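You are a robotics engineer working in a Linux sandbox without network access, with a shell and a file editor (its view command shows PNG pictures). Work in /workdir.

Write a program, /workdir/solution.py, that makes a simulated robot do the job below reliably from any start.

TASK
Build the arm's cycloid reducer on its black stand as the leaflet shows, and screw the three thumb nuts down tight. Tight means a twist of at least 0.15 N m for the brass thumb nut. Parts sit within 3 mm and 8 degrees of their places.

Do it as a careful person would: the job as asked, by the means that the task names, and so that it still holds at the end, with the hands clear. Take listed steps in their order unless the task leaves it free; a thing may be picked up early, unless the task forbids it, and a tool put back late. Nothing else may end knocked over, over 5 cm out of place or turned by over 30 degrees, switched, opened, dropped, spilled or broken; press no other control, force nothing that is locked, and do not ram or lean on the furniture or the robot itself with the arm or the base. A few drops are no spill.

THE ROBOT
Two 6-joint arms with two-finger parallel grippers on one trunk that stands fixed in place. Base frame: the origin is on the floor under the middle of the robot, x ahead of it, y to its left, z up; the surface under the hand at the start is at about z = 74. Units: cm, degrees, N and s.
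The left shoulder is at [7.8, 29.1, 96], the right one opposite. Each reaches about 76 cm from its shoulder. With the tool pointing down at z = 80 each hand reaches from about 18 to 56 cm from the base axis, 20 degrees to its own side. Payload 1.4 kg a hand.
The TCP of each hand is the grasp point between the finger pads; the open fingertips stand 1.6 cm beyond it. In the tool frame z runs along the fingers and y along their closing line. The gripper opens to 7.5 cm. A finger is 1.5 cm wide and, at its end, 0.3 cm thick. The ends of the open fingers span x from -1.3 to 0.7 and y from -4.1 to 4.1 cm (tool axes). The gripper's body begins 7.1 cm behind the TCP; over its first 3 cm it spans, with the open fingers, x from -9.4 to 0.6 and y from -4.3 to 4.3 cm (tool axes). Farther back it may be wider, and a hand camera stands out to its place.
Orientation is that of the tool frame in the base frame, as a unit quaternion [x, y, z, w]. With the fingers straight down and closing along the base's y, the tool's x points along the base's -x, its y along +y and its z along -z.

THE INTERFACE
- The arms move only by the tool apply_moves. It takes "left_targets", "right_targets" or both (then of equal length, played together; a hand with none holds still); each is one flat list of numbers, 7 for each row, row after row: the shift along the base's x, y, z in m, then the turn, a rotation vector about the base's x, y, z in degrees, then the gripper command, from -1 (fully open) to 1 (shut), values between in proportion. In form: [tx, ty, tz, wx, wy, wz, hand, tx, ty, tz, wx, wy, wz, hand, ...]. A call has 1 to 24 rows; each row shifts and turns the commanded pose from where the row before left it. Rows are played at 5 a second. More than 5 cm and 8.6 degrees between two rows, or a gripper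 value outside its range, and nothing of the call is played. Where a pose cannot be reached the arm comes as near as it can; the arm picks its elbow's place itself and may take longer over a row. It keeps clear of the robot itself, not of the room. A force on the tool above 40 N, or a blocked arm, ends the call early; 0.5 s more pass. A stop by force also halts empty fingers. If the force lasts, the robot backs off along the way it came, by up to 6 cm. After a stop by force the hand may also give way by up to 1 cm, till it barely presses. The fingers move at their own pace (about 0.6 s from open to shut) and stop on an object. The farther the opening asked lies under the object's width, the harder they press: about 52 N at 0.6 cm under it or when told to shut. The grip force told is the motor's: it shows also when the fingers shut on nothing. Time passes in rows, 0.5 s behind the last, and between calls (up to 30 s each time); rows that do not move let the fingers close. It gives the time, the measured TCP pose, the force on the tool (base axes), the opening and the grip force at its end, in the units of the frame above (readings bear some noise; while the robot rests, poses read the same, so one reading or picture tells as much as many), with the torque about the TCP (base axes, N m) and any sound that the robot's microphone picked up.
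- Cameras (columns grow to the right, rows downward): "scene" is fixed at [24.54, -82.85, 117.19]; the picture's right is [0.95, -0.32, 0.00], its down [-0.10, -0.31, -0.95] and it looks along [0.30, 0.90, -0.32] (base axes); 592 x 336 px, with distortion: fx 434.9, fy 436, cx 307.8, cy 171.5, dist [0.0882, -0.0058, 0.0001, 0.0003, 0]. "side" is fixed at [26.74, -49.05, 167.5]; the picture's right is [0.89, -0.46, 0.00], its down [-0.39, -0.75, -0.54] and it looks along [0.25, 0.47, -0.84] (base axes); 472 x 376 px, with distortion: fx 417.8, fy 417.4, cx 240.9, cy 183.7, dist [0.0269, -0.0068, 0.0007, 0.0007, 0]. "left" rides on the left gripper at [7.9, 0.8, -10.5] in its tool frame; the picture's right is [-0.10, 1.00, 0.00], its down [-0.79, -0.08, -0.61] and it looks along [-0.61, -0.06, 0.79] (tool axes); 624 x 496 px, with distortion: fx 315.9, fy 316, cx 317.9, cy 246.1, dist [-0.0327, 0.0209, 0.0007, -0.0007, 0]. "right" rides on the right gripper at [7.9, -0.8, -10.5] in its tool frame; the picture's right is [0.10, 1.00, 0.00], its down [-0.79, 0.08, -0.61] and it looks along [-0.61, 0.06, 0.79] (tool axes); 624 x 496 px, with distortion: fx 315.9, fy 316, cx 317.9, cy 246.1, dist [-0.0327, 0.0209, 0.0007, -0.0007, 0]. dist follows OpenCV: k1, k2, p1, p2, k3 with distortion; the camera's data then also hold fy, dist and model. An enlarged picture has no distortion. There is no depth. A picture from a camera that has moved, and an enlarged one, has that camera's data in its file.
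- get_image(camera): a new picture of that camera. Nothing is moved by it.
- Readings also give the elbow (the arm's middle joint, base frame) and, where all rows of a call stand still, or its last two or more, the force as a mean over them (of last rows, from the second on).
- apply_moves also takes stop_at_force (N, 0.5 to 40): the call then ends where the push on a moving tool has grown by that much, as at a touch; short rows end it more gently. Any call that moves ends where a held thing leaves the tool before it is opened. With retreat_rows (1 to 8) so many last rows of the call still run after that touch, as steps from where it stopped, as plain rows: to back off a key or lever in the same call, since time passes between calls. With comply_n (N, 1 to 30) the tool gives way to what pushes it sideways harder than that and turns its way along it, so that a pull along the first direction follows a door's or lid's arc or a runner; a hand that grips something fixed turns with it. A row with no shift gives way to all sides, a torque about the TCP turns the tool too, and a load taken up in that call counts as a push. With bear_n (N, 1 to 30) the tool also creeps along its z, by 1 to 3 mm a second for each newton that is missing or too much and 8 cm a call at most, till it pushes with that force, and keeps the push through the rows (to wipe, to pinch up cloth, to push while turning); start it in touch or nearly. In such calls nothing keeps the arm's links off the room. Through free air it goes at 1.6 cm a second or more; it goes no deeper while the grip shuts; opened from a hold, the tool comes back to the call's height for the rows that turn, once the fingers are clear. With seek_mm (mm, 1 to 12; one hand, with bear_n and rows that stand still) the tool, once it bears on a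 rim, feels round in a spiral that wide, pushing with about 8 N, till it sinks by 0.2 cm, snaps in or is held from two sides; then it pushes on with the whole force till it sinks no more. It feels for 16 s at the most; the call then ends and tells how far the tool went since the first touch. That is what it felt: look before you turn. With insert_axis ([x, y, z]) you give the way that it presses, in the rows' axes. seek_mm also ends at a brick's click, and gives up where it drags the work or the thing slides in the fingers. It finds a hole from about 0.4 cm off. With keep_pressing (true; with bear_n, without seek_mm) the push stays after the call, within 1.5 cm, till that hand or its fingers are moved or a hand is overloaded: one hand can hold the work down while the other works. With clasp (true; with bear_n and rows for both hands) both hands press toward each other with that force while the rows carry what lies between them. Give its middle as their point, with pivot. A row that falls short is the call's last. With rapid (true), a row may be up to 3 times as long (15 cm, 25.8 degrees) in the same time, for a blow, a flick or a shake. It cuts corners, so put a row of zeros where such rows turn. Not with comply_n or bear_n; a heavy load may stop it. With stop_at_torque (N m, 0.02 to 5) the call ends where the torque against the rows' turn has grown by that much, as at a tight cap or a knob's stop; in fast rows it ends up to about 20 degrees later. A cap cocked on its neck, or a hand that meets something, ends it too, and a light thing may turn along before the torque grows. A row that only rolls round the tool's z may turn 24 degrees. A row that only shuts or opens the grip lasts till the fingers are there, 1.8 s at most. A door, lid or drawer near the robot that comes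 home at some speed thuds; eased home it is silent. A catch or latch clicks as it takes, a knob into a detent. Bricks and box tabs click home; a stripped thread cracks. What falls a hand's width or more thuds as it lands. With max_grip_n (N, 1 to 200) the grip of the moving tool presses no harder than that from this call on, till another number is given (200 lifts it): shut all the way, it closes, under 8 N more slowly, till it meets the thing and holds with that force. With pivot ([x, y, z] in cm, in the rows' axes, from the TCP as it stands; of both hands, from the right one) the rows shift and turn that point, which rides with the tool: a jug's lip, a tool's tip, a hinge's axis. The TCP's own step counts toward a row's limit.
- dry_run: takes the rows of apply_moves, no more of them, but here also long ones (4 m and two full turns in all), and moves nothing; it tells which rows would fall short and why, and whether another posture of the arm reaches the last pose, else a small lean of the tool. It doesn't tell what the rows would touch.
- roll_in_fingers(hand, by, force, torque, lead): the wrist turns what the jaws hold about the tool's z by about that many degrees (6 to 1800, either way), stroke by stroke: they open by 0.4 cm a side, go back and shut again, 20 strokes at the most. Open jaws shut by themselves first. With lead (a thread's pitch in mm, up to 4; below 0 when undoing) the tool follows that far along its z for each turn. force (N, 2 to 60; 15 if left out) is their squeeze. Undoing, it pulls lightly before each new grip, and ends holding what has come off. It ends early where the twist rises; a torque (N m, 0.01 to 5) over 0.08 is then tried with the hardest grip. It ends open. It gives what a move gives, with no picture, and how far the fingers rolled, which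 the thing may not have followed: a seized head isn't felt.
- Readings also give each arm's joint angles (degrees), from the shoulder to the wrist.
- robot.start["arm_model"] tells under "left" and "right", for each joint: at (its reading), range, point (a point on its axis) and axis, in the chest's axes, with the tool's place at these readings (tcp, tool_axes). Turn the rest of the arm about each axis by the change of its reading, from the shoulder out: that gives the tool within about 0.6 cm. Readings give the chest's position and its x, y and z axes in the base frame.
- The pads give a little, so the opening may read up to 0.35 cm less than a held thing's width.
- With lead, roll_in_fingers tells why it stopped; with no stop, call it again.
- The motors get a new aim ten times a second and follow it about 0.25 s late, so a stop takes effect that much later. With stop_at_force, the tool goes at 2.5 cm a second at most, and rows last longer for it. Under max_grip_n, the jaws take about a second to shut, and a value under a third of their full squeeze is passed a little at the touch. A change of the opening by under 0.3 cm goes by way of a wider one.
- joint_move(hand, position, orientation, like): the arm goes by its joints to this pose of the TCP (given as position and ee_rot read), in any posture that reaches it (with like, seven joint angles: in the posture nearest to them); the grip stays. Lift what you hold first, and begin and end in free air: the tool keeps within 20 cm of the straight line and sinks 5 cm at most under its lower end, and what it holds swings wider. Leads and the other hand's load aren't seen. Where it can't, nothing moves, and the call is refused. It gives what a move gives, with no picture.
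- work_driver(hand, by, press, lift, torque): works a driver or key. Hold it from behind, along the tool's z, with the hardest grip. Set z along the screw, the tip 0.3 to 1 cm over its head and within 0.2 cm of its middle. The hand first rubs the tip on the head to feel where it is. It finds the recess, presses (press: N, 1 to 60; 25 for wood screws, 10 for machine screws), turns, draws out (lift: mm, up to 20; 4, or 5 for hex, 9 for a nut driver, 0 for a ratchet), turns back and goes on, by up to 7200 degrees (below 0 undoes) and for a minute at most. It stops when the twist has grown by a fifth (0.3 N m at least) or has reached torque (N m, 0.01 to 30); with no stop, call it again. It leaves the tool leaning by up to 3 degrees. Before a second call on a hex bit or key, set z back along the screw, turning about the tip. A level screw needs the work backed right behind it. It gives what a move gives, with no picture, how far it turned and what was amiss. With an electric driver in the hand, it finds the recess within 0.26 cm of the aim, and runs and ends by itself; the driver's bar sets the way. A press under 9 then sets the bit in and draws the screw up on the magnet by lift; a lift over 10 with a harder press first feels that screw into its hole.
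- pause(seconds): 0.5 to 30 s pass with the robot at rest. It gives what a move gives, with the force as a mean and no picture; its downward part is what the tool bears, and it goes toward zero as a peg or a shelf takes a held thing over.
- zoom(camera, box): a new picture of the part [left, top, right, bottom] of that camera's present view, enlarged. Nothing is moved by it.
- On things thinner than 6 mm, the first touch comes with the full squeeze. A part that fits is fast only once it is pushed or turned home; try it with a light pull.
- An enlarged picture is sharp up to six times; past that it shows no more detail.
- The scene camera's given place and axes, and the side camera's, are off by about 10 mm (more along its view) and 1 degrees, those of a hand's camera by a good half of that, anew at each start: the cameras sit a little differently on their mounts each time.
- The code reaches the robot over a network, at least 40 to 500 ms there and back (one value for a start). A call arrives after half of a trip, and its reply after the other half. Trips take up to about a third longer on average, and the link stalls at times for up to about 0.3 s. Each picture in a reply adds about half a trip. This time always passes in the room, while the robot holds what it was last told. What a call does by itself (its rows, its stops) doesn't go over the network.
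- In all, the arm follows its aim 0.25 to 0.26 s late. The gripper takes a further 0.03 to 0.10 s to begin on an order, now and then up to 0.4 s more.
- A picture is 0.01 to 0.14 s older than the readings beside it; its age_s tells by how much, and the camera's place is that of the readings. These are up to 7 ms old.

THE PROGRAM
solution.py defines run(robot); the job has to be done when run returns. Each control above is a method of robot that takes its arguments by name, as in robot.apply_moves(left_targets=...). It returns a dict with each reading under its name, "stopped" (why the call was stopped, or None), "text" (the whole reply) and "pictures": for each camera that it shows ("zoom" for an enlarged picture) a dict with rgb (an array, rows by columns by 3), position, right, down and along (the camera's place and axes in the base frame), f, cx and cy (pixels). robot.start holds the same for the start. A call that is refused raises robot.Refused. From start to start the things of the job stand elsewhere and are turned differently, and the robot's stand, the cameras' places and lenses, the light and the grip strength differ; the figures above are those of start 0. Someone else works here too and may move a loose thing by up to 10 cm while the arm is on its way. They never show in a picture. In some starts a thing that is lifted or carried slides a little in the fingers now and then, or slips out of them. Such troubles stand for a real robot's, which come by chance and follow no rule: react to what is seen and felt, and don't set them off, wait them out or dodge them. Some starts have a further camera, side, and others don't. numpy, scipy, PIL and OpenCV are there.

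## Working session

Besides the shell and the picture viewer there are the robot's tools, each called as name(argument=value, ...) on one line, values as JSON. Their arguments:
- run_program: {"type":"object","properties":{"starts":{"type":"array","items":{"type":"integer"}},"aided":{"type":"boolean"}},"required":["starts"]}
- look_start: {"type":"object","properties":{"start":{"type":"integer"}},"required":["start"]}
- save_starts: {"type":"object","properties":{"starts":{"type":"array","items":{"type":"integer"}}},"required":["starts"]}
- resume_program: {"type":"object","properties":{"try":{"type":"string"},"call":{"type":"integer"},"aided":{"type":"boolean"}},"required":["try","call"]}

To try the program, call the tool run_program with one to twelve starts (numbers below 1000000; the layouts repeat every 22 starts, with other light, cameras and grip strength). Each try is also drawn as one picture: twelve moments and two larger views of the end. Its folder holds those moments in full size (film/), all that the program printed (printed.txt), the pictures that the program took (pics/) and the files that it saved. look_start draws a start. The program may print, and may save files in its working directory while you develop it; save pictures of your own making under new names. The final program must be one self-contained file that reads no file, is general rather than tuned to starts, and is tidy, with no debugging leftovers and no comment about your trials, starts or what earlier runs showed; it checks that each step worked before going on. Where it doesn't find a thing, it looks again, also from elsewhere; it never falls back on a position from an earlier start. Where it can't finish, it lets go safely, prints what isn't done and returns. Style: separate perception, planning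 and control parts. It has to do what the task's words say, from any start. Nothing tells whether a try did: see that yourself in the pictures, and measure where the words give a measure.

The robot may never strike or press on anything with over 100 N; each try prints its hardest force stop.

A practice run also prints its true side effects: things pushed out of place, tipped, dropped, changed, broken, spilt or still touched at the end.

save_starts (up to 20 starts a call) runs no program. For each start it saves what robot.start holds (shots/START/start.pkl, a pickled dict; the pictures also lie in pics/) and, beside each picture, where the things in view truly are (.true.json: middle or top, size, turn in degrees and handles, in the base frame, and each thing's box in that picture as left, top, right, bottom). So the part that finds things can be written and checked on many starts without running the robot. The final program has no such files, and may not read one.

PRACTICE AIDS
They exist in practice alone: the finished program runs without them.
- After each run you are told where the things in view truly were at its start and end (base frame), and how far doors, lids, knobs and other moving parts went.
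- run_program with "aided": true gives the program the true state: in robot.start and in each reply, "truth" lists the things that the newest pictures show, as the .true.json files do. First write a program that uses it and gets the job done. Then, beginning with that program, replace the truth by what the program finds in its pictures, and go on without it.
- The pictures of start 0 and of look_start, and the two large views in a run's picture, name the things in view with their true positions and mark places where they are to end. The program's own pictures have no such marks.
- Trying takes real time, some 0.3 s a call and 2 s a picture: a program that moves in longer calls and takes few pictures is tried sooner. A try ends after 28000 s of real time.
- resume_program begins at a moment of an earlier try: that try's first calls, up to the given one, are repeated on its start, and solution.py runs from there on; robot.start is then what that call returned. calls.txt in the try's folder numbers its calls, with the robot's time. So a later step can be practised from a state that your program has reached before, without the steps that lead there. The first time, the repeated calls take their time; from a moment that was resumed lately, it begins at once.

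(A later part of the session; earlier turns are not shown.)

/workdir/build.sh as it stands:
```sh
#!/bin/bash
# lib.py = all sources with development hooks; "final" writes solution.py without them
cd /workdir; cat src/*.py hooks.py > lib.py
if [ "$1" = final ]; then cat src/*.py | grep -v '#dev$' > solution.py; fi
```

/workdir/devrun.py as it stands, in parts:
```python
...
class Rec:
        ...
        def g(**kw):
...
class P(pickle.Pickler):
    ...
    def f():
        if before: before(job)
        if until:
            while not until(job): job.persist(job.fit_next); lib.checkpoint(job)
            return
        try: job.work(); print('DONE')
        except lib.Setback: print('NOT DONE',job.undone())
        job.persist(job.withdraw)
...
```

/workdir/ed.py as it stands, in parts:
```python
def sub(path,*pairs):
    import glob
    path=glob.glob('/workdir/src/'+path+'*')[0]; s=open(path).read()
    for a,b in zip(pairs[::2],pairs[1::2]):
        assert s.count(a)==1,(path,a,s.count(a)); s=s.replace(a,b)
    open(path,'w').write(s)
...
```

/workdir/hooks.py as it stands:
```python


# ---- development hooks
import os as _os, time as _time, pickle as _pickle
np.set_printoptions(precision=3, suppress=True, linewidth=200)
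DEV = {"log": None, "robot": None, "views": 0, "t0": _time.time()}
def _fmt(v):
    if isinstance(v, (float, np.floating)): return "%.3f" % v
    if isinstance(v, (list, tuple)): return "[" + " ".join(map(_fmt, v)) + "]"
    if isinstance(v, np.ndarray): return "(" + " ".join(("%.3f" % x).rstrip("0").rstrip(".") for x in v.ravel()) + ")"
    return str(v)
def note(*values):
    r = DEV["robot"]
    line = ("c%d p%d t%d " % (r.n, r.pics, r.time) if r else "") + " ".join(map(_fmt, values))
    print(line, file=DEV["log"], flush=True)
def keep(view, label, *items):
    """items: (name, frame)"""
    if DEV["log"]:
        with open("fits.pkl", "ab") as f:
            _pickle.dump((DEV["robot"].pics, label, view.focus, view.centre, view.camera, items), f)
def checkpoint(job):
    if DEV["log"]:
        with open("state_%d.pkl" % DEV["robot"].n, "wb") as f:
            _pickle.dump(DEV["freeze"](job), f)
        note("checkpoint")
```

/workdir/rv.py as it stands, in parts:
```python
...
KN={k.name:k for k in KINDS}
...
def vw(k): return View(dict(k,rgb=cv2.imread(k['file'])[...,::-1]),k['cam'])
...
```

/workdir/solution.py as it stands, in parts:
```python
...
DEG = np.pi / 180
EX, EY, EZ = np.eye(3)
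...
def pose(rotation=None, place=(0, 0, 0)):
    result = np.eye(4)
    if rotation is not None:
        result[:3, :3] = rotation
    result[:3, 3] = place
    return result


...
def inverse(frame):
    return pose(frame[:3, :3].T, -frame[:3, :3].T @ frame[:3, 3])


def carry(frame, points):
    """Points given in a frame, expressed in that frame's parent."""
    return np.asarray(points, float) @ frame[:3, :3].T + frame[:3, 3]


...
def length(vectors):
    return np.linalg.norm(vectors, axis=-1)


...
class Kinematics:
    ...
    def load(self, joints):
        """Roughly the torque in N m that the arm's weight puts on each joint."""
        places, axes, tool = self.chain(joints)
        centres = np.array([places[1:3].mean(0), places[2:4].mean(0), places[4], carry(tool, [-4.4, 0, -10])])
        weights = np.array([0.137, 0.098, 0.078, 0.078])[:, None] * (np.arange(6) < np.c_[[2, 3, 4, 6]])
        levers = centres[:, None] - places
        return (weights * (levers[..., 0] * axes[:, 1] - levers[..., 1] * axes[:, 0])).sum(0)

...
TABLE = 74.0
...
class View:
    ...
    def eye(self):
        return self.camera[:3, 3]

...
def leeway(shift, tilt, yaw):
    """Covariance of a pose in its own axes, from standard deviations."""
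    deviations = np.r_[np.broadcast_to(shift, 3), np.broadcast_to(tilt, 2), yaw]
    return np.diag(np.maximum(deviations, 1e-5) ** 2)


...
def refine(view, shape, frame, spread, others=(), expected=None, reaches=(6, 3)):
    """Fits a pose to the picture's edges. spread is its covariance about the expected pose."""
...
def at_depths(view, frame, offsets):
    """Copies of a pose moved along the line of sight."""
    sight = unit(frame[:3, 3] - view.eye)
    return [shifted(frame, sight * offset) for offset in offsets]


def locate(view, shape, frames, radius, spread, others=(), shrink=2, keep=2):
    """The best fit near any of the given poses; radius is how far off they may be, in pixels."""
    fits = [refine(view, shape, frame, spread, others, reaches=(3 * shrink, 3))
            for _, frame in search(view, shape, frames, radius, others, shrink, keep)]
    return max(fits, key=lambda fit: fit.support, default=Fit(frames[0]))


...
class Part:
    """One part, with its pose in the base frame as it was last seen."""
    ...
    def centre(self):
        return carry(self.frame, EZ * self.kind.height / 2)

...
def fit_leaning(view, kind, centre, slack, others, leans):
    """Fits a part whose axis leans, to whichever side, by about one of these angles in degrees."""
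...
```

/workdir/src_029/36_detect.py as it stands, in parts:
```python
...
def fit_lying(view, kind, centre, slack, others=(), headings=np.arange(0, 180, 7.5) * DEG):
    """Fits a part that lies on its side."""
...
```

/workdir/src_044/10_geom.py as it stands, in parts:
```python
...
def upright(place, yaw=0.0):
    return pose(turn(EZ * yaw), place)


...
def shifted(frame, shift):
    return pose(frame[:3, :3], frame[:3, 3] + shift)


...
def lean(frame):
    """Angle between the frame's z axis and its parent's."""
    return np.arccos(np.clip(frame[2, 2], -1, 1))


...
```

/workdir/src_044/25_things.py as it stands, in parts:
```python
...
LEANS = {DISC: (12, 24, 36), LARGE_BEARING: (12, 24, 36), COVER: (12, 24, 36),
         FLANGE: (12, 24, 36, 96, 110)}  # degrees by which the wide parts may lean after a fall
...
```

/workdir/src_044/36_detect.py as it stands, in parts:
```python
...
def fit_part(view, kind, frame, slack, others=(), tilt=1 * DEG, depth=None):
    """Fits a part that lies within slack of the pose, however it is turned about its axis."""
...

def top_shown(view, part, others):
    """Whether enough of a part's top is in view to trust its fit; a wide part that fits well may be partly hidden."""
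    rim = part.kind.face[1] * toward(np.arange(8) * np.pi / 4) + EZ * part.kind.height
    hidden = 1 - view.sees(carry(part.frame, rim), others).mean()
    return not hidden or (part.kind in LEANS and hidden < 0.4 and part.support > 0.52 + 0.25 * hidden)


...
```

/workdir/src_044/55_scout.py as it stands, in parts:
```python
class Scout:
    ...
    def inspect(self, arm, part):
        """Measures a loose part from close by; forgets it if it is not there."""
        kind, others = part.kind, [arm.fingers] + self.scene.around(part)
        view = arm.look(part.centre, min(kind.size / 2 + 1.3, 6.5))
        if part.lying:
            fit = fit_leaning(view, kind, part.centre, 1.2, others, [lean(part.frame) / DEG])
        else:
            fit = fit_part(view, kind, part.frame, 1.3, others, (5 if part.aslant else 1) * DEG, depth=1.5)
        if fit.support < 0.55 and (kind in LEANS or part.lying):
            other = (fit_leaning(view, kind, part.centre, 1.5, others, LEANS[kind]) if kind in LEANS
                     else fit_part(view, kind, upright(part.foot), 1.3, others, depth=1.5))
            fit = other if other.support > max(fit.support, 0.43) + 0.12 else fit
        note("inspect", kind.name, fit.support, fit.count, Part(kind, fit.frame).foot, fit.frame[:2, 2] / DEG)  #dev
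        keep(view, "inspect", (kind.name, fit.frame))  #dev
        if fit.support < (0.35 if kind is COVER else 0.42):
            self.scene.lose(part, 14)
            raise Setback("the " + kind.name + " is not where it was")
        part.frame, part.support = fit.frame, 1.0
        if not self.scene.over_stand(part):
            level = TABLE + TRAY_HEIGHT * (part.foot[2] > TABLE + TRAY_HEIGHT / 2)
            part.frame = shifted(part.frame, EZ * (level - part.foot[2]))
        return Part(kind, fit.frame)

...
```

```bash
cd /workdir && cat rv.py; grep -n "^def search" -A45 solution.py; grep -n "^def refine" -A40 solution.py; grep -n "^ROLLER\|^SPACER" -A3 solution.py
```

```text
"""review of a run's kept views"""
from tune import *
from devrun import thaw
import sys
KN={k.name:k for k in KINDS}
def folder(run): return sorted(glob.glob(f'/workdir/runs/{run}') or glob.glob(f'/workdir/runs/{run}_*') or glob.glob(f'/workdir/runs/{run}*'))[0]
def kept(run,label=None):
    d=folder(run); fs=sorted(glob.glob(d+'/pics/*zoom.png'),key=lambda f:int(os.path.basename(f).split('_')[0])); fs=[f for f in fs if not os.path.basename(f).startswith('000')]; out=[]
    if 'zoom' in pickle.load(open(d+'/log.pkl','rb'))[2].get('pictures',{}): fs=fs[1:]
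    with open(d+'/fits.pkl','rb') as f:
        while True:
            try: n,l,foc,c,cam,items=pickle.load(f)
            except EOFError: break
            if label is None or l.startswith(label): out.append(dict(n=n,label=l,f=foc,cx=c[0],cy=c[1],cam=cam,items=items,file=fs[n-1] if n<=len(fs) else None))
    return out
def vw(k): return View(dict(k,rgb=cv2.imread(k['file'])[...,::-1]),k['cam'])
def shape_of(n):
    if n in KN: return KN[n].shape
    if n.startswith('fingers'): return finger_shape(float(n[7:]))
    return {'stand':stand_shape()}.get(n)
def show(k,size=1.0,marks=True):
    v=vw(k); im=draw(v,[(shape_of(n),f) for n,f in k['items'] if shape_of(n) and marks])[::-1,::-1]
    im=cv2.resize(im,None,fx=size,fy=size,interpolation=cv2.INTER_AREA); cv2.putText(im,'p%d %s'%(k['n'],k['label']),(3,12),0,.4,(255,0,255),1); return im
def state(run,n=-1):
    fs=sorted(glob.glob(folder(run)+'/state_*.pkl'),key=lambda f:int(f.split('_')[-1][:-4])); return thaw(fs[n] if n<1 else folder(run)+'/state_%d.pkl'%n)
if __name__=='__main__':
    run,what=sys.argv[1:3]; size=float(sys.argv[3]) if len(sys.argv)>3 else .5
    ks=list({k['n']:k for k in kept(run) if str(k['n']) in what.split(',')}.values()) if what[0].isdigit() else kept(run,what)
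    save('a',grid([show(k,size,len(sys.argv)<5) for k in ks],min(len(ks),int(2.6/size))))
579:def search(view, shape, frames, radius, others=(), shrink=2, keep=1):
580-    """Slides the outline of each pose over the picture; gives the best (score, pose) pairs."""
581-    reach = int(radius / shrink) + 1
582-    grain = cv2.copyMakeBorder(view.grain(shrink), *[reach + 1] * 4, cv2.BORDER_CONSTANT, value=0)
583-    found = []
584-    for frame in frames:
585-        outline = Outline(view, shape, frame, others)
586-        if len(outline.points) < 12:
587-            continue
588-        cells = np.round((outline.pixels + 0.5) / shrink - 0.5).astype(int)
589-        low, high = cells.min(0), cells.max(0) + 1
590-        template = np.zeros((high[1] - low[1], high[0] - low[0], 2), np.float32)
591-        x, y = outline.normals.T
592-        np.add.at(template, (cells[:, 1] - low[1], cells[:, 0] - low[0]), np.c_[x * x - y * y, 2 * x * y])
593-        window = grain[low[1] + 1:high[1] + 2 * reach + 1, low[0] + 1:high[0] + 2 * reach + 1]
594-        _, score, _, at = cv2.minMaxLoc(cv2.matchTemplate(window, template, cv2.TM_CCORR))
595-        depth = carry(outline.relative, outline.points.mean(0))[2]
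596-        shift = view.camera[:3, :2] @ (np.array(at) - reach) * shrink * depth / view.focus
597-        found.append((score / len(cells), shifted(frame, shift)))
598-    return sorted(found, key=lambda pair: -pair[0])[:keep]
599-
600-
601-def refine(view, shape, frame, spread, others=(), expected=None, reaches=(6, 3)):
602-    """Fits a pose to the picture's edges. spread is its covariance about the expected pose."""
603-    expected = frame if expected is None else expected
604-    prior = np.linalg.inv(spread)
605-    for reach in reaches:
606-        outline = Outline(view, shape, frame, others)
607-        if len(outline.points) < 12:
608-            return Fit(frame)
609-        offsets, strengths = outline.crossings(view, reach)
610-        rows = np.arange(len(offsets))
611-        for width in np.geomspace(reach / 2, max(reach / 6, 0.55), 5):
612-            relative = inverse(view.camera) @ frame
613-            local = carry(relative, outline.points)
614-            misses = offsets - ((view.pixels(local) - outline.pixels) * outline.normals).sum(1)[:, None]
615-            weights = strengths * np.exp(-0.5 * (misses / width) ** 2)
616-            chosen = weights.argmax(1)
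617-            weight, miss = weights[rows, chosen], misses[rows, chosen]
618-            pull = np.c_[outline.normals, -(outline.normals * local[:, :2]).sum(1) / local[:, 2]]
619-            pull = (pull * view.focus / local[:, 2:]) @ relative[:3, :3]
620-            jacobian = np.c_[pull, np.cross(outline.points, pull)]
621-            information = jacobian.T @ (weight[:, None] * jacobian) + prior
622-            step = np.linalg.solve(information, jacobian.T @ (weight * miss) - prior @ difference(expected, frame))
623-            frame = nudged(frame, step)
624-    support = (strengths * np.exp(-0.5 * (misses / 0.7) ** 2)).max(1).mean()
601:def refine(view, shape, frame, spread, others=(), expected=None, reaches=(6, 3)):
602-    """Fits a pose to the picture's edges. spread is its covariance about the expected pose."""
603-    expected = frame if expected is None else expected
604-    prior = np.linalg.inv(spread)
605-    for reach in reaches:
606-        outline = Outline(view, shape, frame, others)
607-        if len(outline.points) < 12:
608-            return Fit(frame)
609-        offsets, strengths = outline.crossings(view, reach)
610-        rows = np.arange(len(offsets))
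611-        for width in np.geomspace(reach / 2, max(reach / 6, 0.55), 5):
612-            relative = inverse(view.camera) @ frame
613-            local = carry(relative, outline.points)
614-            misses = offsets - ((view.pixels(local) - outline.pixels) * outline.normals).sum(1)[:, None]
615-            weights = strengths * np.exp(-0.5 * (misses / width) ** 2)
616-            chosen = weights.argmax(1)
617-            weight, miss = weights[rows, chosen], misses[rows, chosen]
618-            pull = np.c_[outline.normals, -(outline.normals * local[:, :2]).sum(1) / local[:, 2]]
619-            pull = (pull * view.focus / local[:, 2:]) @ relative[:3, :3]
620-            jacobian = np.c_[pull, np.cross(outline.points, pull)]
621-            information = jacobian.T @ (weight[:, None] * jacobian) + prior
622-            step = np.linalg.solve(information, jacobian.T @ (weight * miss) - prior @ difference(expected, frame))
623-            frame = nudged(frame, step)
624-    support = (strengths * np.exp(-0.5 * (misses / 0.7) ** 2)).max(1).mean()
625-    return Fit(frame, support)
626-
627-
628-def at_depths(view, frame, offsets):
629-    """Copies of a pose moved along the line of sight."""
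630-    sight = unit(frame[:3, 3] - view.eye)
631-    return [shifted(frame, sight * offset) for offset in offsets]
632-
633-
634-def locate(view, shape, frames, radius, spread, others=(), shrink=2, keep=2):
635-    """The best fit near any of the given poses; radius is how far off they may be, in pixels."""
636-    fits = [refine(view, shape, frame, spread, others, reaches=(3 * shrink, 3))
637-            for _, frame in search(view, shape, frames, radius, others, shrink, keep)]
638-    return max(fits, key=lambda fit: fit.support, default=Fit(frames[0]))
639-
640-
641-def best_turns(view, marks, frame, period, others, keep):
403:ROLLER = Kind("bronze roller", 8, 0.6, 1.8, sleeve(0.6, 0.318, 1.805, 0.112, 0.07),
404-              0, (1.2, 0.85), ("warm", 0.33, 0.6))
405-FLANGE = Kind("output flange", 1, 2.4, 4.3, flange_shapes(), 7, (2.5, 2.2), ("white", 0.394, 1.2))
406-LARGE_BEARING = Kind("large black bearing", 1, 2.1, 1.1, bearing_shape(2.1, 1.271, 1.107, (1.576, 1.847)),
--
408:SPACER = Kind("white spacer", 3, 0.8, 1.9, sleeve(0.8, 0.327, 1.905, 0.054, 0.087),
409-              0, (1.6, 0.5), ("white", 0.33, 0.8))
410-COVER = Kind("cover", 1, 7.3, 2.1, cover_shapes(), 3, (5.2, 1.0), ("blue", 1.37, 2.6))
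411-NUT = Kind("brass thumb nut", 3, 1.2, 1.4, nut_shape(), 0, (2.4, 0.35), ("warm", 0.36, 1.16))
```

```bash
cd /workdir && ./build.sh >/dev/null; cmp solution.py final_044.py; cat > t96.py <<'E'
from rv import *
import time
from multiprocessing import Pool
data=[d for d in pickle.load(open('lying.pkl','rb')) if d[1]['label']=='inspect']
def second(view,kind,centre,slack,others,leans):
    fit=fit_leaning(view,kind,centre,slack,others,leans)
    spread=leeway(slack,(6*DEG,DEG),0)
    middle=pose(place=EZ*kind.height/2)
    guesses=[g@inverse(middle) for g in at_depths(view,fit.frame@middle,slack*np.linspace(-1.2,1.2,7))]
    return max([fit]+[refine(view,kind.core,g,spread,others) for g in guesses],key=lambda f:f.support)
def third(view,kind,centre,slack,others,leans):
    fit=fit_leaning(view,kind,centre,slack,others,leans)
    spread=leeway(slack,(6*DEG,DEG),0)
    off=length(centre-view.eye)-length(carry(fit.frame,EZ*kind.height/2)-view.eye)
    scale = view.focus / length(centre - view.eye)
    again=locate(view,kind.core,at_depths(view,fit.frame,off+slack*np.linspace(-1.1,1.1,5)),0.3*scale,spread,others,1,keep=5)
    return max(fit,again,key=lambda f:f.support)
def one(d):
    run,k,sup=d; v=vw(k); n,f=k['items'][0]; kind=KN[n]; p=Part(kind,f); rng=np.random.default_rng(k['n'])
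    lvl=TABLE+kind.radius
    s=p.centre-v.eye; c=v.eye+s*(lvl-v.eye[2])/s[2]
    out='%s p%d %s was %.2f z %.1f |'%(run,k['n'],n[:3],sup,p.centre[2]-kind.radius)
    cs=[c+rng.normal(0,.3,3) for _ in range(3)]
    for fn in (fit_leaning,second,third):
        for cc in cs:
            fit=fn(v,kind,cc,1.2,[],[90]); out+=' %.2f/%.1f'%(fit.support,Part(kind,fit.frame).centre[2]-kind.radius)
        out+=' |'
    return out
with Pool(4) as P:
    for o in P.map(one,data): print(o)
E
python t96.py
```

```text
029_start30 p133 bro was 0.53 z 73.9 | 0.53/73.9 0.44/73.9 0.53/73.9 | 0.53/73.9 0.53/73.9 0.53/73.9 | 0.53/73.9 0.52/73.9 0.53/73.9 |
029_start36 p156 bro was 0.76 z 74.3 | 0.76/74.3 0.75/74.3 0.76/74.3 | 0.76/74.3 0.76/74.3 0.76/74.3 | 0.77/74.3 0.76/74.3 0.77/74.3 |
029_start36 p165 bro was 0.77 z 74.2 | 0.77/74.2 0.77/74.2 0.77/74.2 | 0.77/74.2 0.77/74.2 0.77/74.2 | 0.77/74.2 0.77/74.2 0.77/74.2 |
029_start42 p38 bro was 0.73 z 74.0 | 0.73/74.0 0.73/74.0 0.73/74.0 | 0.73/74.0 0.73/74.0 0.73/74.0 | 0.73/74.0 0.73/74.0 0.73/74.0 |
029_start42 p45 bro was 0.65 z 74.1 | 0.63/74.1 0.63/74.1 0.63/74.0 | 0.63/74.0 0.63/74.0 0.63/74.0 | 0.63/74.0 0.63/74.0 0.63/74.0 |
029_start42 p129 bro was 0.00 z 74.7 | 0.00/74.9 0.00/74.9 0.00/74.8 | 0.00/74.9 0.00/74.9 0.00/74.8 | 0.00/74.9 0.00/74.9 0.00/74.8 |
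029_start42 p132 bro was 0.00 z 74.7 | 0.00/74.6 0.00/74.7 0.00/74.7 | 0.00/74.6 0.00/74.7 0.00/74.7 | 0.00/74.6 0.00/74.7 0.00/74.7 |
029_start42 p135 bro was 0.00 z 74.7 | 0.00/75.0 0.00/74.8 0.00/75.5 | 0.00/75.0 0.00/74.8 0.00/75.5 | 0.00/75.0 0.00/74.8 0.00/75.5 |
029_start42 p138 bro was 0.00 z 74.7 | 0.00/74.7 0.00/75.3 0.00/74.7 | 0.00/74.7 0.00/75.3 0.00/74.7 | 0.00/74.7 0.00/75.3 0.00/74.7 |
029_start42 p141 bro was 0.00 z 74.7 | 0.00/75.1 0.00/74.8 0.00/74.9 | 0.00/75.1 0.00/74.8 0.00/74.9 | 0.00/75.1 0.00/74.8 0.00/74.9 |
029_start42 p144 bro was 0.00 z 74.7 | 0.00/75.0 0.00/75.1 0.00/75.5 | 0.00/75.0 0.00/75.1 0.00/75.5 | 0.00/75.0 0.00/75.1 0.00/75.5 |
029_start42 p147 bro was 0.00 z 74.7 | 0.00/75.1 0.00/75.2 0.00/74.9 | 0.00/75.1 0.00/75.2 0.00/74.9 | 0.00/75.1 0.00/75.2 0.00/74.9 |
029_start42 p150 bro was 0.00 z 74.7 | 0.00/75.2 0.00/74.4 0.00/75.2 | 0.00/75.2 0.00/74.4 0.00/75.2 | 0.00/75.2 0.00/74.4 0.00/75.2 |
029_start50 p154 bro was 0.44 z 74.9 | 0.42/74.2 0.42/74.3 0.44/74.9 | 0.44/74.9 0.43/74.3 0.44/74.9 | 0.43/74.2 0.44/75.0 0.44/74.9 |
029_start50 p155 bro was 0.73 z 74.0 | 0.73/74.0 0.73/74.0 0.73/74.0 | 0.73/74.0 0.73/74.0 0.73/74.0 | 0.73/74.0 0.73/74.0 0.73/74.0 |
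029_start50 p165 bro was 0.16 z 75.0 | 0.14/72.0 0.16/71.4 0.14/71.5 | 0.16/71.4 0.16/71.4 0.15/71.8 | 0.15/72.9 0.16/71.4 0.17/74.3 |
029_start59 p121 bro was 0.70 z 73.9 | 0.70/73.9 0.70/73.9 0.70/73.9 | 0.70/73.9 0.70/73.9 0.70/73.9 | 0.70/73.9 0.70/73.9 0.70/73.9 |
029_start65 p96 bro was 0.72 z 74.1 | 0.72/74.1 0.72/74.1 0.72/74.1 | 0.72/74.1 0.72/74.1 0.72/74.1 | 0.72/74.1 0.72/74.1 0.72/74.1 |
029_start65 p171 bro was 0.74 z 74.0 | 0.74/74.0 0.74/74.0 0.74/74.0 | 0.74/74.0 0.74/74.0 0.74/74.0 | 0.74/74.0 0.74/74.0 0.74/74.0 |
029_start65 p174 bro was 0.64 z 74.1 | 0.64/74.1 0.64/74.1 0.63/74.1 | 0.64/74.1 0.64/74.1 0.63/74.1 | 0.64/74.1 0.64/74.1 0.63/74.1 |
029_start65 p181 bro was 0.77 z 74.0 | 0.77/74.0 0.77/74.0 0.77/74.0 | 0.77/74.0 0.77/74.0 0.77/74.0 | 0.77/74.0 0.77/74.0 0.77/74.0 |
029_start65 p183 bro was 0.79 z 74.0 | 0.79/74.0 0.79/74.0 0.79/74.0 | 0.79/74.0 0.79/74.0 0.79/74.0 | 0.79/74.0 0.79/74.0 0.79/74.0 |
029_start65 p184 bro was 0.67 z 74.0 | 0.67/74.0 0.67/74.0 0.67/74.0 | 0.68/74.0 0.67/74.0 0.67/74.0 | 0.67/74.0 0.67/74.0 0.67/74.0 |
029_start65 p198 bro was 0.75 z 74.0 | 0.75/74.0 0.75/74.0 0.74/74.0 | 0.75/74.0 0.75/74.0 0.74/74.0 | 0.75/74.0 0.75/74.0 0.74/74.0 |
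029_start65 p207 bro was 0.77 z 73.9 | 0.76/73.9 0.76/73.9 0.76/73.9 | 0.76/73.9 0.76/73.9 0.76/73.9 | 0.76/73.9 0.76/73.9 0.76/73.9 |
031_start26 p120 bro was 0.28 z 74.9 | 0.33/74.6 0.31/75.0 0.32/75.1 | 0.58/73.9 0.38/73.9 0.42/74.1 | 0.60/74.0 0.34/73.8 0.34/73.8 |
031_start26 p132 bro was 0.24 z 74.6 | 0.18/72.9 0.18/73.5 0.26/74.4 | 0.54/72.6 0.55/73.4 0.26/74.4 | 0.18/72.9 0.18/73.5 0.27/73.7 |
031_start26 p136 bro was 0.50 z 74.0 | 0.29/75.1 0.29/74.6 0.32/72.5 | 0.41/74.4 0.46/72.5 0.40/72.2 | 0.59/74.0 0.56/73.9 0.60/73.9 |
031_start38 p115 bro was 0.72 z 73.9 | 0.72/73.9 0.72/73.9 0.73/73.9 | 0.72/73.9 0.72/73.9 0.73/73.9 | 0.72/73.9 0.72/73.9 0.73/73.9 |
031_start47 p108 bro was 0.44 z 74.3 | 0.44/73.5 0.44/73.8 0.44/73.8 | 0.44/73.2 0.44/73.5 0.44/73.5 | 0.45/74.3 0.45/74.3 0.45/74.3 |
031_start47 p109 bro was 0.45 z 74.4 | 0.45/73.8 0.45/73.8 0.45/73.7 | 0.45/73.5 0.45/73.6 0.45/73.5 | 0.46/74.0 0.46/74.3 0.46/74.3 |
031_start47 p110 bro was 0.43 z 74.3 | 0.45/74.1 0.45/74.6 0.45/73.9 | 0.45/73.7 0.45/74.8 0.45/73.9 | 0.45/74.6 0.45/74.6 0.45/73.9 |
031_start47 p111 bro was 0.45 z 74.0 | 0.45/73.8 0.45/73.9 0.45/73.9 | 0.45/74.0 0.45/73.9 0.45/74.0 | 0.46/73.7 0.46/73.9 0.46/73.8 |
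031_start47 p112 bro was 0.44 z 74.8 | 0.45/74.1 0.45/74.1 0.45/74.1 | 0.45/74.3 0.45/74.3 0.45/74.3 | 0.45/74.1 0.45/74.2 0.45/74.2 |
031_start47 p113 bro was 0.45 z 74.0 | 0.46/74.1 0.45/73.8 0.45/73.4 | 0.46/74.0 0.45/73.5 0.46/73.0 | 0.46/74.1 0.46/74.7 0.46/73.6 |
031_start47 p114 bro was 0.43 z 74.3 | 0.22/74.2 0.43/73.6 0.20/73.8 | 0.23/74.2 0.43/73.6 0.21/73.9 | 0.22/74.2 0.46/74.1 0.22/74.1 |
031_start47 p115 bro was 0.46 z 74.1 | 0.46/73.9 0.46/73.9 0.46/73.8 | 0.46/74.0 0.46/73.9 0.46/73.7 | 0.47/73.9 0.46/73.9 0.46/73.9 |
031_start57 p118 bro was 0.71 z 74.2 | 0.71/74.2 0.71/74.2 0.71/74.2 | 0.71/74.2 0.71/74.2 0.71/74.2 | 0.71/74.2 0.72/74.2 0.71/74.2 |
031_start80 p139 bro was 0.68 z 74.0 | 0.69/74.0 0.68/74.0 0.68/74.0 | 0.69/74.0 0.68/74.0 0.69/74.0 | 0.69/74.0 0.68/74.0 0.68/74.0 |
031_start86 p38 bro was 0.75 z 74.0 | 0.75/74.0 0.74/74.0 0.74/74.0 | 0.75/74.0 0.74/74.0 0.74/74.0 | 0.75/74.0 0.74/74.0 0.74/74.0 |
031_start86 p116 bro was 0.74 z 73.9 | 0.74/73.9 0.74/73.9 0.74/73.9 | 0.74/73.9 0.74/73.9 0.74/73.9 | 0.74/73.9 0.74/73.9 0.74/73.9 |
031_start94 p127 bro was 0.71 z 74.1 | 0.71/74.1 0.71/74.1 0.71/74.1 | 0.71/74.1 0.71/74.1 0.71/74.1 | 0.71/74.1 0.71/74.1 0.71/74.1 |
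035_start102 p143 bro was 0.78 z 74.0 | 0.78/74.0 0.78/74.0 0.78/74.0 | 0.78/74.0 0.78/74.0 0.78/74.0 | 0.78/74.0 0.78/74.0 0.78/74.0 |
035_start116 p111 bro was 0.67 z 74.0 | 0.67/74.0 0.67/74.0 0.67/74.0 | 0.67/74.0 0.67/74.0 0.67/74.0 | 0.67/74.0 0.67/74.0 0.67/74.0 |
035_start138 p121 bro was 0.69 z 74.1 | 0.70/74.1 0.69/74.1 0.69/74.1 | 0.70/74.1 0.69/74.1 0.69/74.1 | 0.70/74.1 0.69/74.1 0.70/74.1 |
035_start48 p114 bro was 0.51 z 74.0 | 0.33/75.1 0.34/74.6 0.30/75.0 | 0.46/74.0 0.63/73.9 0.52/73.1 | 0.63/74.0 0.63/74.0 0.64/74.0 |
035_start52 p157 bro was 0.51 z 74.0 | 0.51/74.0 0.51/74.0 0.51/74.0 | 0.52/74.0 0.51/74.0 0.52/74.0 | 0.52/74.0 0.51/74.0 0.52/74.0 |
035_start56 p122 bro was 0.19 z 75.2 | 0.18/74.6 0.13/74.1 0.17/74.6 | 0.19/74.7 0.15/73.8 0.18/74.7 | 0.19/74.3 0.14/73.9 0.18/74.3 |
035_start60 p112 bro was 0.65 z 73.9 | 0.65/73.9 0.65/73.9 0.65/73.9 | 0.65/73.9 0.65/73.9 0.65/73.9 | 0.65/73.9 0.65/73.9 0.65/73.9 |
040_start70 p108 bro was 0.39 z 75.1 | 0.30/75.0 0.32/76.0 0.31/73.6 | 0.53/73.3 0.40/74.7 0.34/73.5 | 0.69/74.0 0.67/74.0 0.69/74.0 |
040_start70 p115 bro was 0.34 z 75.1 | 0.37/74.3 0.34/75.1 0.34/75.1 | 0.55/74.0 0.39/75.2 0.39/75.2 | 0.67/74.0 0.67/74.0 0.67/74.0 |
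040_start70 p119 bro was 0.33 z 75.1 | 0.35/74.7 0.32/75.1 0.36/74.7 | 0.47/74.0 0.44/74.4 0.62/74.0 | 0.63/74.0 0.63/74.0 0.63/74.0 |
040_start70 p123 bro was 0.58 z 74.0 | 0.58/74.0 0.58/74.0 0.58/74.0 | 0.58/74.0 0.58/74.0 0.58/74.0 | 0.58/74.0 0.58/74.0 0.58/74.0 |
040_start74 p120 bro was 0.48 z 73.9 | 0.48/73.9 0.47/73.9 0.48/73.9 | 0.48/73.9 0.47/73.9 0.48/73.9 | 0.48/73.9 0.47/73.9 0.48/73.9 |
040_start74 p121 bro was 0.50 z 74.0 | 0.50/74.0 0.41/73.9 0.50/74.0 | 0.50/74.0 0.50/74.0 0.50/74.0 | 0.50/74.0 0.50/74.0 0.50/74.0 |
040_start79 p109 bro was 0.78 z 74.1 | 0.78/74.1 0.78/74.1 0.78/74.1 | 0.78/74.1 0.78/74.1 0.78/74.1 | 0.78/74.1 0.78/74.1 0.78/74.1 |
040_start81 p104 bro was 0.66 z 73.9 | 0.66/73.9 0.66/73.9 0.66/73.9 | 0.66/73.9 0.66/73.9 0.66/73.9 | 0.66/73.9 0.66/73.9 0.66/73.9 |
040_start82 p114 bro was 0.67 z 73.9 | 0.67/73.9 0.67/73.9 0.67/73.9 | 0.68/73.9 0.67/73.9 0.67/73.9 | 0.67/73.9 0.67/73.9 0.67/73.9 |
040_start82 p116 bro was 0.64 z 74.1 | 0.64/74.1 0.64/74.1 0.64/74.1 | 0.64/74.1 0.64/74.1 0.64/74.1 | 0.64/74.1 0.64/74.1 0.64/74.1 |
```

```bash
cd /workdir && cmp solution.py final_044.py && echo same; cat ed.py build.sh; ls src; grep -n "def fit_leaning" src/*; sed -n 935,982p solution.py; ls runs | tail -3
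```

```text
same
def sub(path,*pairs):
    import glob
    path=glob.glob('/workdir/src/'+path+'*')[0]; s=open(path).read()
    for a,b in zip(pairs[::2],pairs[1::2]):
        assert s.count(a)==1,(path,a,s.count(a)); s=s.replace(a,b)
    open(path,'w').write(s)
def block(path,start,new):
    """replaces the def/class that begins with start"""
    import glob,re
    path=glob.glob('/workdir/src/'+path+'*')[0]; L=open(path).read().split('\n')
    ix=[i for i,l in enumerate(L) if l.lstrip().startswith(start)]; assert len(ix)==1,(start,ix)
    i=ix[0]; ind=len(L[i])-len(L[i].lstrip()); j=i+1
    while j<len(L) and (not L[j].strip() or len(L[j])-len(L[j].lstrip())>ind): j+=1
    if new.strip():
        while not L[j-1].strip(): j-=1
        L[i:j]=new.strip('\n').split('\n')
    else: del L[i:j]
    open(path,'w').write('\n'.join(L))
#!/bin/bash
# lib.py = all sources with development hooks; "final" writes solution.py without them
cd /workdir; cat src/*.py hooks.py > lib.py
if [ "$1" = final ]; then cat src/*.py | grep -v '#dev$' > solution.py; fi
00_head.py
10_geom.py
20_body.py
25_things.py
30_vision.py
34_calibration.py
36_detect.py
40_plan.py
50_arm.py
55_scout.py
60_job.py
src/36_detect.py:263:def fit_leaning(view, kind, centre, slack, others, leans):
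        rims = {CAM: [outer], DISC: [inner]}.get(kind, [inner, outer])
        colour = self.chart.share(self.masks[kind.colour], inner, outer)
        score = np.mean([self.circles(rim) for rim in rims], 0) * np.clip(colour / 0.6, 0, 1)
        return [upright(np.r_[eye[:2] + (self.chart.places[cell] - eye[:2]) / growth, self.level])
                for cell in peaks(score, 0.15, outer / self.chart.cell, kind.count + 3)]

    def blobs(self, colour):
        """The middle of each blob of that colour that is as large as a small part."""
        mask = cv2.morphologyEx(self.masks[colour].astype(np.uint8), cv2.MORPH_CLOSE, self.chart.annulus(0, 0.3))
        for contour in cv2.findContours(mask, cv2.RETR_EXTERNAL, cv2.CHAIN_APPROX_SIMPLE)[0]:
            if 0.6 < cv2.contourArea(contour) * self.chart.cell ** 2 < 8:
                middle = cv2.minAreaRect(contour)[0]
                yield np.r_[self.chart.low + np.array(middle) * self.chart.cell, self.level]

    def parts(self):
        """The parts that stand or lie in view."""
        view, others, found = self.view, self.others, []
        for kind in KINDS:
            for frame in self.standing(kind):
                fit = fit_part(view, kind, frame, 0.25, others, depth=0.3)
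                found.append(Part(kind, fit.frame, fit.support))
        found = distinct(part for part in found if part.support > 0.4 and has_colour(view, part, self.grey))
        for kind in (ROLLER, SPACER):
            for middle in self.blobs(kind.colour):
                centre = view.on_level(view.project(middle), self.level + kind.radius)
                if all(length(part.centre - centre) > part.kind.radius + 0.4 or part.support < 0.55 for part in found):
                    fit = fit_leaning(view, kind, centre, 0.5, others, [90])
                    lying = Part(kind, fit.frame, fit.support)
                    found += [lying] if has_colour(view, lying, self.grey) else []
        return distinct(part for part in found if part.support > 0.45 and top_shown(view, part, others))

    def parts_with(self, kind):
        """The parts in view, with a closer search for one of this kind that may have fallen."""
        view, found = self.view, self.parts()
        best = max((part.support for part in found if part.kind is kind), default=0.43)
        if kind not in LEANS or best > 0.6:
            return found
        radius, mask = min(kind.radius, 2.6), self.masks[kind.colour]
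        score = self.chart.share(mask, 0, radius) - self.chart.share(mask, 1.4 * radius, 1.8 * radius)
        for cell in peaks(score, 0.1, 2 * radius / self.chart.cell, 3):
            centre = view.on_level(view.project(np.r_[self.chart.places[cell], self.level]), self.level + 1.9)
            fit = fit_leaning(view, kind, centre, 1.5, self.others, LEANS[kind])
            part = Part(kind, fit.frame, fit.support)
            if (fit.support > best + 0.12 and abs(part.foot[2] - self.level) < 1.5
                    and has_colour(view, part, self.grey) and top_shown(view, part, self.others)):
                return [other for other in found if other.kind is not kind] + [part]
        return found

044_start97
044_start98
044_start99
```

```bash
cd /workdir && diff -rq src src_044; python - <<'E'
from ed import *
sub('36','''def top_shown(view, part, others):''','''def fit_lying(view, part, slack, others):
    """Fits a part that lies or leans. A small one that fits poorly is sought again, finely, along the line of sight."""
    kind, distance = part.kind, length(part.centre - view.eye)
    fit = fit_leaning(view, kind, part.centre, slack, others, [lean(part.frame) / DEG])
    if kind in LEANS or fit.support > 0.55:
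        return fit
    depths = distance - length(Part(kind, fit.frame).centre - view.eye) + slack * np.linspace(-1.1, 1.1, 5)
    finer = locate(view, kind.core, at_depths(view, fit.frame, depths), 0.3 * view.focus / distance,
                   leeway(slack, (6 * DEG, DEG), 0), others, shrink=1, keep=5)
    return finer if finer.support > fit.support + 0.05 else fit


def top_shown(view, part, others):''')
sub('55','fit = fit_leaning(view, kind, part.centre, 1.2, others, [lean(part.frame) / DEG])','fit = fit_lying(view, part, 1.2, others)')
E
./build.sh; cat > t97.py <<'E'
from rv import *
from multiprocessing import Pool
data=[d for d in pickle.load(open('lying.pkl','rb')) if d[1]['label']=='inspect' and d[2]<0.6]
def one(d):
    run,k,sup=d; v=vw(k); n,f=k['items'][0]; kind=KN[n]; p=Part(kind,f); rng=np.random.default_rng(k['n']+1)
    s=p.centre-v.eye; c=v.eye+s*(TABLE+kind.radius-v.eye[2])/s[2]
    out='%s p%d was %.2f |'%(run,k['n'],sup)
    for _ in range(4):
        q=Part(kind,shifted(f,c-p.centre+rng.normal(0,.3,3)))
        fit=fit_lying(v,q,1.2,[]); out+=' %.2f/%.1f'%(fit.support,Part(kind,fit.frame).centre[2]-kind.radius)
    return out+' | standing %.2f'%fit_part(v,kind,upright(q.foot),1.3,[],depth=1.5).support
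with Pool(4) as P:
    for o in P.map(one,data): print(o)
E
python t97.py
```

```text
029_start30 p133 was 0.53 | 0.53/73.9 0.52/73.9 0.52/73.9 0.52/73.9 | standing 0.10
029_start42 p129 was 0.00 | 0.00/74.8 0.00/75.4 0.00/74.7 0.00/75.0 | standing 0.00
029_start42 p132 was 0.00 | 0.00/74.7 0.00/75.3 0.00/75.4 0.00/74.9 | standing 0.00
029_start42 p135 was 0.00 | 0.00/75.4 0.00/75.0 0.00/75.2 0.00/75.1 | standing 0.00
029_start42 p138 was 0.00 | 0.00/75.0 0.00/75.3 0.00/74.5 0.00/75.0 | standing 0.00
029_start42 p141 was 0.00 | 0.00/75.0 0.00/75.0 0.00/75.4 0.00/74.9 | standing 0.00
029_start42 p144 was 0.00 | 0.00/74.4 0.00/74.9 0.00/75.0 0.00/74.8 | standing 0.00
029_start42 p147 was 0.00 | 0.00/75.7 0.00/74.7 0.00/74.7 0.00/75.7 | standing 0.00
029_start42 p150 was 0.00 | 0.00/74.7 0.00/75.3 0.00/75.2 0.00/75.4 | standing 0.00
029_start50 p154 was 0.44 | 0.42/74.4 0.43/74.1 0.43/74.3 0.42/74.3 | standing 0.58
029_start50 p165 was 0.16 | 0.13/74.0 0.20/72.3 0.19/74.2 0.13/73.9 | standing 0.55
031_start26 p120 was 0.28 | 0.29/75.0 0.31/75.0 0.30/75.0 0.28/74.9 | standing 0.13
031_start26 p132 was 0.24 | 0.16/73.3 0.16/73.6 0.23/74.0 0.25/74.3 | standing 0.13
031_start26 p136 was 0.50 | 0.29/75.0 0.59/74.0 0.59/74.0 0.27/75.0 | standing 0.17
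031_start47 p108 was 0.44 | 0.44/73.7 0.44/73.8 0.44/73.8 0.44/73.7 | standing 0.56
031_start47 p109 was 0.45 | 0.45/73.7 0.45/73.7 0.45/73.8 0.45/73.7 | standing 0.61
031_start47 p110 was 0.43 | 0.44/74.5 0.44/73.8 0.45/73.9 0.45/74.0 | standing 0.56
031_start47 p111 was 0.45 | 0.45/73.9 0.45/73.9 0.45/73.9 0.45/73.9 | standing 0.62
031_start47 p112 was 0.44 | 0.45/73.8 0.43/74.0 0.45/73.9 0.45/74.2 | standing 0.54
031_start47 p113 was 0.45 | 0.45/73.7 0.45/74.5 0.45/73.6 0.45/73.5 | standing 0.64
031_start47 p114 was 0.43 | 0.43/73.6 0.43/74.3 0.20/73.9 0.43/74.2 | standing 0.57
031_start47 p115 was 0.46 | 0.46/73.8 0.46/74.1 0.46/74.3 0.46/74.3 | standing 0.62
035_start48 p114 was 0.51 | 0.61/73.9 0.32/74.9 0.54/74.0 0.63/74.0 | standing 0.19
035_start52 p157 was 0.51 | 0.51/74.0 0.51/74.0 0.51/74.0 0.53/74.0 | standing 0.13
035_start56 p122 was 0.19 | 0.18/74.3 0.18/74.2 0.20/74.4 0.21/73.8 | standing 0.16
040_start70 p108 was 0.39 | 0.37/74.1 0.51/73.8 0.33/75.6 0.66/74.0 | standing 0.15
040_start70 p115 was 0.34 | 0.65/74.0 0.67/74.0 0.67/74.0 0.67/74.0 | standing 0.15
040_start70 p119 was 0.33 | 0.62/74.0 0.31/75.4 0.59/74.0 0.31/75.6 | standing 0.14
040_start70 p123 was 0.58 | 0.48/73.8 0.58/74.0 0.58/74.0 0.58/74.0 | standing 0.24
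040_start74 p120 was 0.48 | 0.48/73.9 0.48/73.9 0.48/73.9 0.38/74.8 | standing 0.13
040_start74 p121 was 0.50 | 0.50/74.0 0.50/74.0 0.50/74.0 0.50/74.0 | standing 0.10
```

```bash
cd /workdir && cat > t98.py <<'E'
from rv import *
import time
from multiprocessing import Pool
data=[d for d in pickle.load(open('lying.pkl','rb')) if d[1]['label']=='inspect' and 0<d[2]<0.6 and not (d[0].endswith('47') and d[1]['n']>109)]
def var(view,part,fit,slack,nd,yaws,rad,keep):
    kind, distance = part.kind, length(part.centre - view.eye)
    depths = distance - length(Part(kind, fit.frame).centre - view.eye) + slack * np.linspace(-1.1, 1.1, nd)
    c=Part(kind, fit.frame).centre
    fr=[upright(c,y*DEG)@upright(-c)@fit.frame for y in yaws]
    finer = locate(view, kind.core, [g for f in fr for g in at_depths(view, f, depths)], rad * view.focus / distance,
                   leeway(slack, (6 * DEG, DEG), 0), [], shrink=1, keep=keep)
    return finer if finer.support > fit.support + 0.05 else fit
V=[(13,[0],.3,5),(13,[-3,0,3],.3,6),(13,[-4,-2,0,2,4],.4,8)]
def one(d):
    run,k,sup=d; v=vw(k); n,f=k['items'][0]; kind=KN[n]; p=Part(kind,f); rng=np.random.default_rng(k['n']+1)
    s=p.centre-v.eye; c=v.eye+s*(TABLE+kind.radius-v.eye[2])/s[2]
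    out='%s p%d %.2f |'%(run[4:],k['n'],sup)
    qs=[Part(kind,shifted(f,c-p.centre+rng.normal(0,.3,3))) for _ in range(4)]
    fs=[fit_leaning(v,kind,q.centre,1.2,[],[90]) for q in qs]
    for a in V:
        t=time.process_time()
        for q,f0 in zip(qs,fs):
            fit=var(v,q,f0,1.2,*a); out+=' %.2f/%.1f'%(fit.support,Part(kind,fit.frame).centre[2]-kind.radius)
        out+=' %.1fs|'%((time.process_time()-t)/4)
    return out
with Pool(4) as P:
    for o in P.map(one,data): print(o)
E
python t98.py
```

```text
start30 p133 0.53 | 0.53/73.9 0.53/73.9 0.52/73.9 0.52/73.9 0.1s| 0.53/73.9 0.53/73.9 0.52/73.9 0.52/73.9 0.1s| 0.53/73.9 0.53/73.9 0.52/73.9 0.52/73.9 0.2s|
start50 p154 0.44 | 0.42/74.4 0.42/74.1 0.43/74.3 0.44/74.9 0.1s| 0.42/74.4 0.42/74.1 0.43/74.3 0.44/74.9 0.1s| 0.42/74.4 0.42/74.1 0.43/74.3 0.44/74.9 0.2s|
start50 p165 0.16 | 0.13/73.9 0.21/72.4 0.22/73.1 0.13/73.2 0.1s| 0.13/73.9 0.21/73.2 0.22/73.1 0.13/73.2 0.1s| 0.19/73.8 0.21/73.2 0.22/73.1 0.13/73.2 0.2s|
start26 p120 0.28 | 0.60/74.0 0.29/75.0 0.60/74.0 0.31/75.0 0.1s| 0.60/74.0 0.29/75.0 0.60/74.0 0.31/75.0 0.1s| 0.60/74.0 0.29/75.0 0.61/74.0 0.31/75.0 0.2s|
start26 p132 0.24 | 0.17/73.4 0.16/73.8 0.24/74.8 0.25/74.5 0.0s| 0.49/73.7 0.50/73.8 0.24/74.8 0.25/74.5 0.1s| 0.49/73.5 0.56/73.8 0.24/74.8 0.25/74.5 0.2s|
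start26 p136 0.50 | 0.59/74.0 0.59/74.0 0.59/74.0 0.27/74.9 0.1s| 0.59/74.0 0.59/74.0 0.59/74.0 0.27/74.9 0.1s| 0.59/74.0 0.59/74.0 0.59/74.0 0.34/74.7 0.2s|
start47 p108 0.44 | 0.44/73.7 0.44/73.9 0.44/73.8 0.45/74.3 0.0s| 0.44/73.7 0.44/73.9 0.44/73.8 0.45/74.3 0.1s| 0.44/73.7 0.44/73.9 0.44/73.8 0.45/74.3 0.2s|
start47 p109 0.45 | 0.45/73.7 0.45/73.7 0.45/73.8 0.45/73.7 0.1s| 0.45/73.7 0.45/73.7 0.45/73.8 0.45/73.7 0.1s| 0.45/73.7 0.45/73.7 0.45/73.8 0.45/73.7 0.2s|
start48 p114 0.51 | 0.63/74.0 0.64/74.0 0.64/74.0 0.64/74.0 0.1s| 0.63/74.0 0.64/74.0 0.64/74.0 0.64/74.0 0.1s| 0.63/74.0 0.64/74.0 0.64/74.0 0.64/74.0 0.2s|
start52 p157 0.51 | 0.51/74.0 0.51/74.0 0.51/74.0 0.53/74.0 0.0s| 0.51/74.0 0.52/74.0 0.51/74.0 0.53/74.0 0.1s| 0.51/74.0 0.52/74.0 0.51/74.0 0.53/74.0 0.2s|
start56 p122 0.19 | 0.13/74.3 0.13/74.2 0.18/74.3 0.16/74.0 0.0s| 0.13/74.3 0.13/74.2 0.18/74.3 0.16/74.0 0.1s| 0.13/74.3 0.13/74.2 0.18/74.3 0.16/74.0 0.2s|
start70 p108 0.39 | 0.37/74.1 0.69/74.0 0.69/74.0 0.69/74.0 0.1s| 0.37/74.1 0.69/74.0 0.69/74.0 0.69/74.0 0.1s| 0.52/74.2 0.69/74.0 0.69/74.0 0.69/74.0 0.2s|
start70 p115 0.34 | 0.67/74.0 0.67/74.0 0.68/74.0 0.67/74.0 0.1s| 0.67/74.0 0.67/74.0 0.68/74.0 0.67/74.0 0.1s| 0.67/74.0 0.67/74.0 0.68/74.0 0.67/74.0 0.2s|
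start70 p119 0.33 | 0.63/74.0 0.34/75.5 0.33/75.5 0.62/74.0 0.1s| 0.63/74.0 0.43/72.7 0.42/73.0 0.62/74.0 0.1s| 0.63/74.0 0.51/74.1 0.46/74.4 0.62/74.0 0.2s|
start70 p123 0.58 | 0.58/74.0 0.58/74.0 0.58/74.0 0.58/74.0 0.1s| 0.58/74.0 0.58/74.0 0.58/74.0 0.58/74.0 0.1s| 0.58/74.0 0.58/74.0 0.58/74.0 0.58/74.0 0.2s|
start74 p120 0.48 | 0.48/73.9 0.48/73.9 0.48/73.9 0.48/73.9 0.1s| 0.48/73.9 0.48/73.9 0.48/73.9 0.48/73.9 0.1s| 0.48/73.9 0.48/73.9 0.48/73.9 0.48/73.9 0.2s|
start74 p121 0.50 | 0.50/74.0 0.50/74.0 0.50/74.0 0.50/74.0 0.0s| 0.50/74.0 0.50/74.0 0.50/74.0 0.50/74.0 0.1s| 0.50/74.0 0.50/74.0 0.50/74.0 0.50/74.0 0.2s|
```

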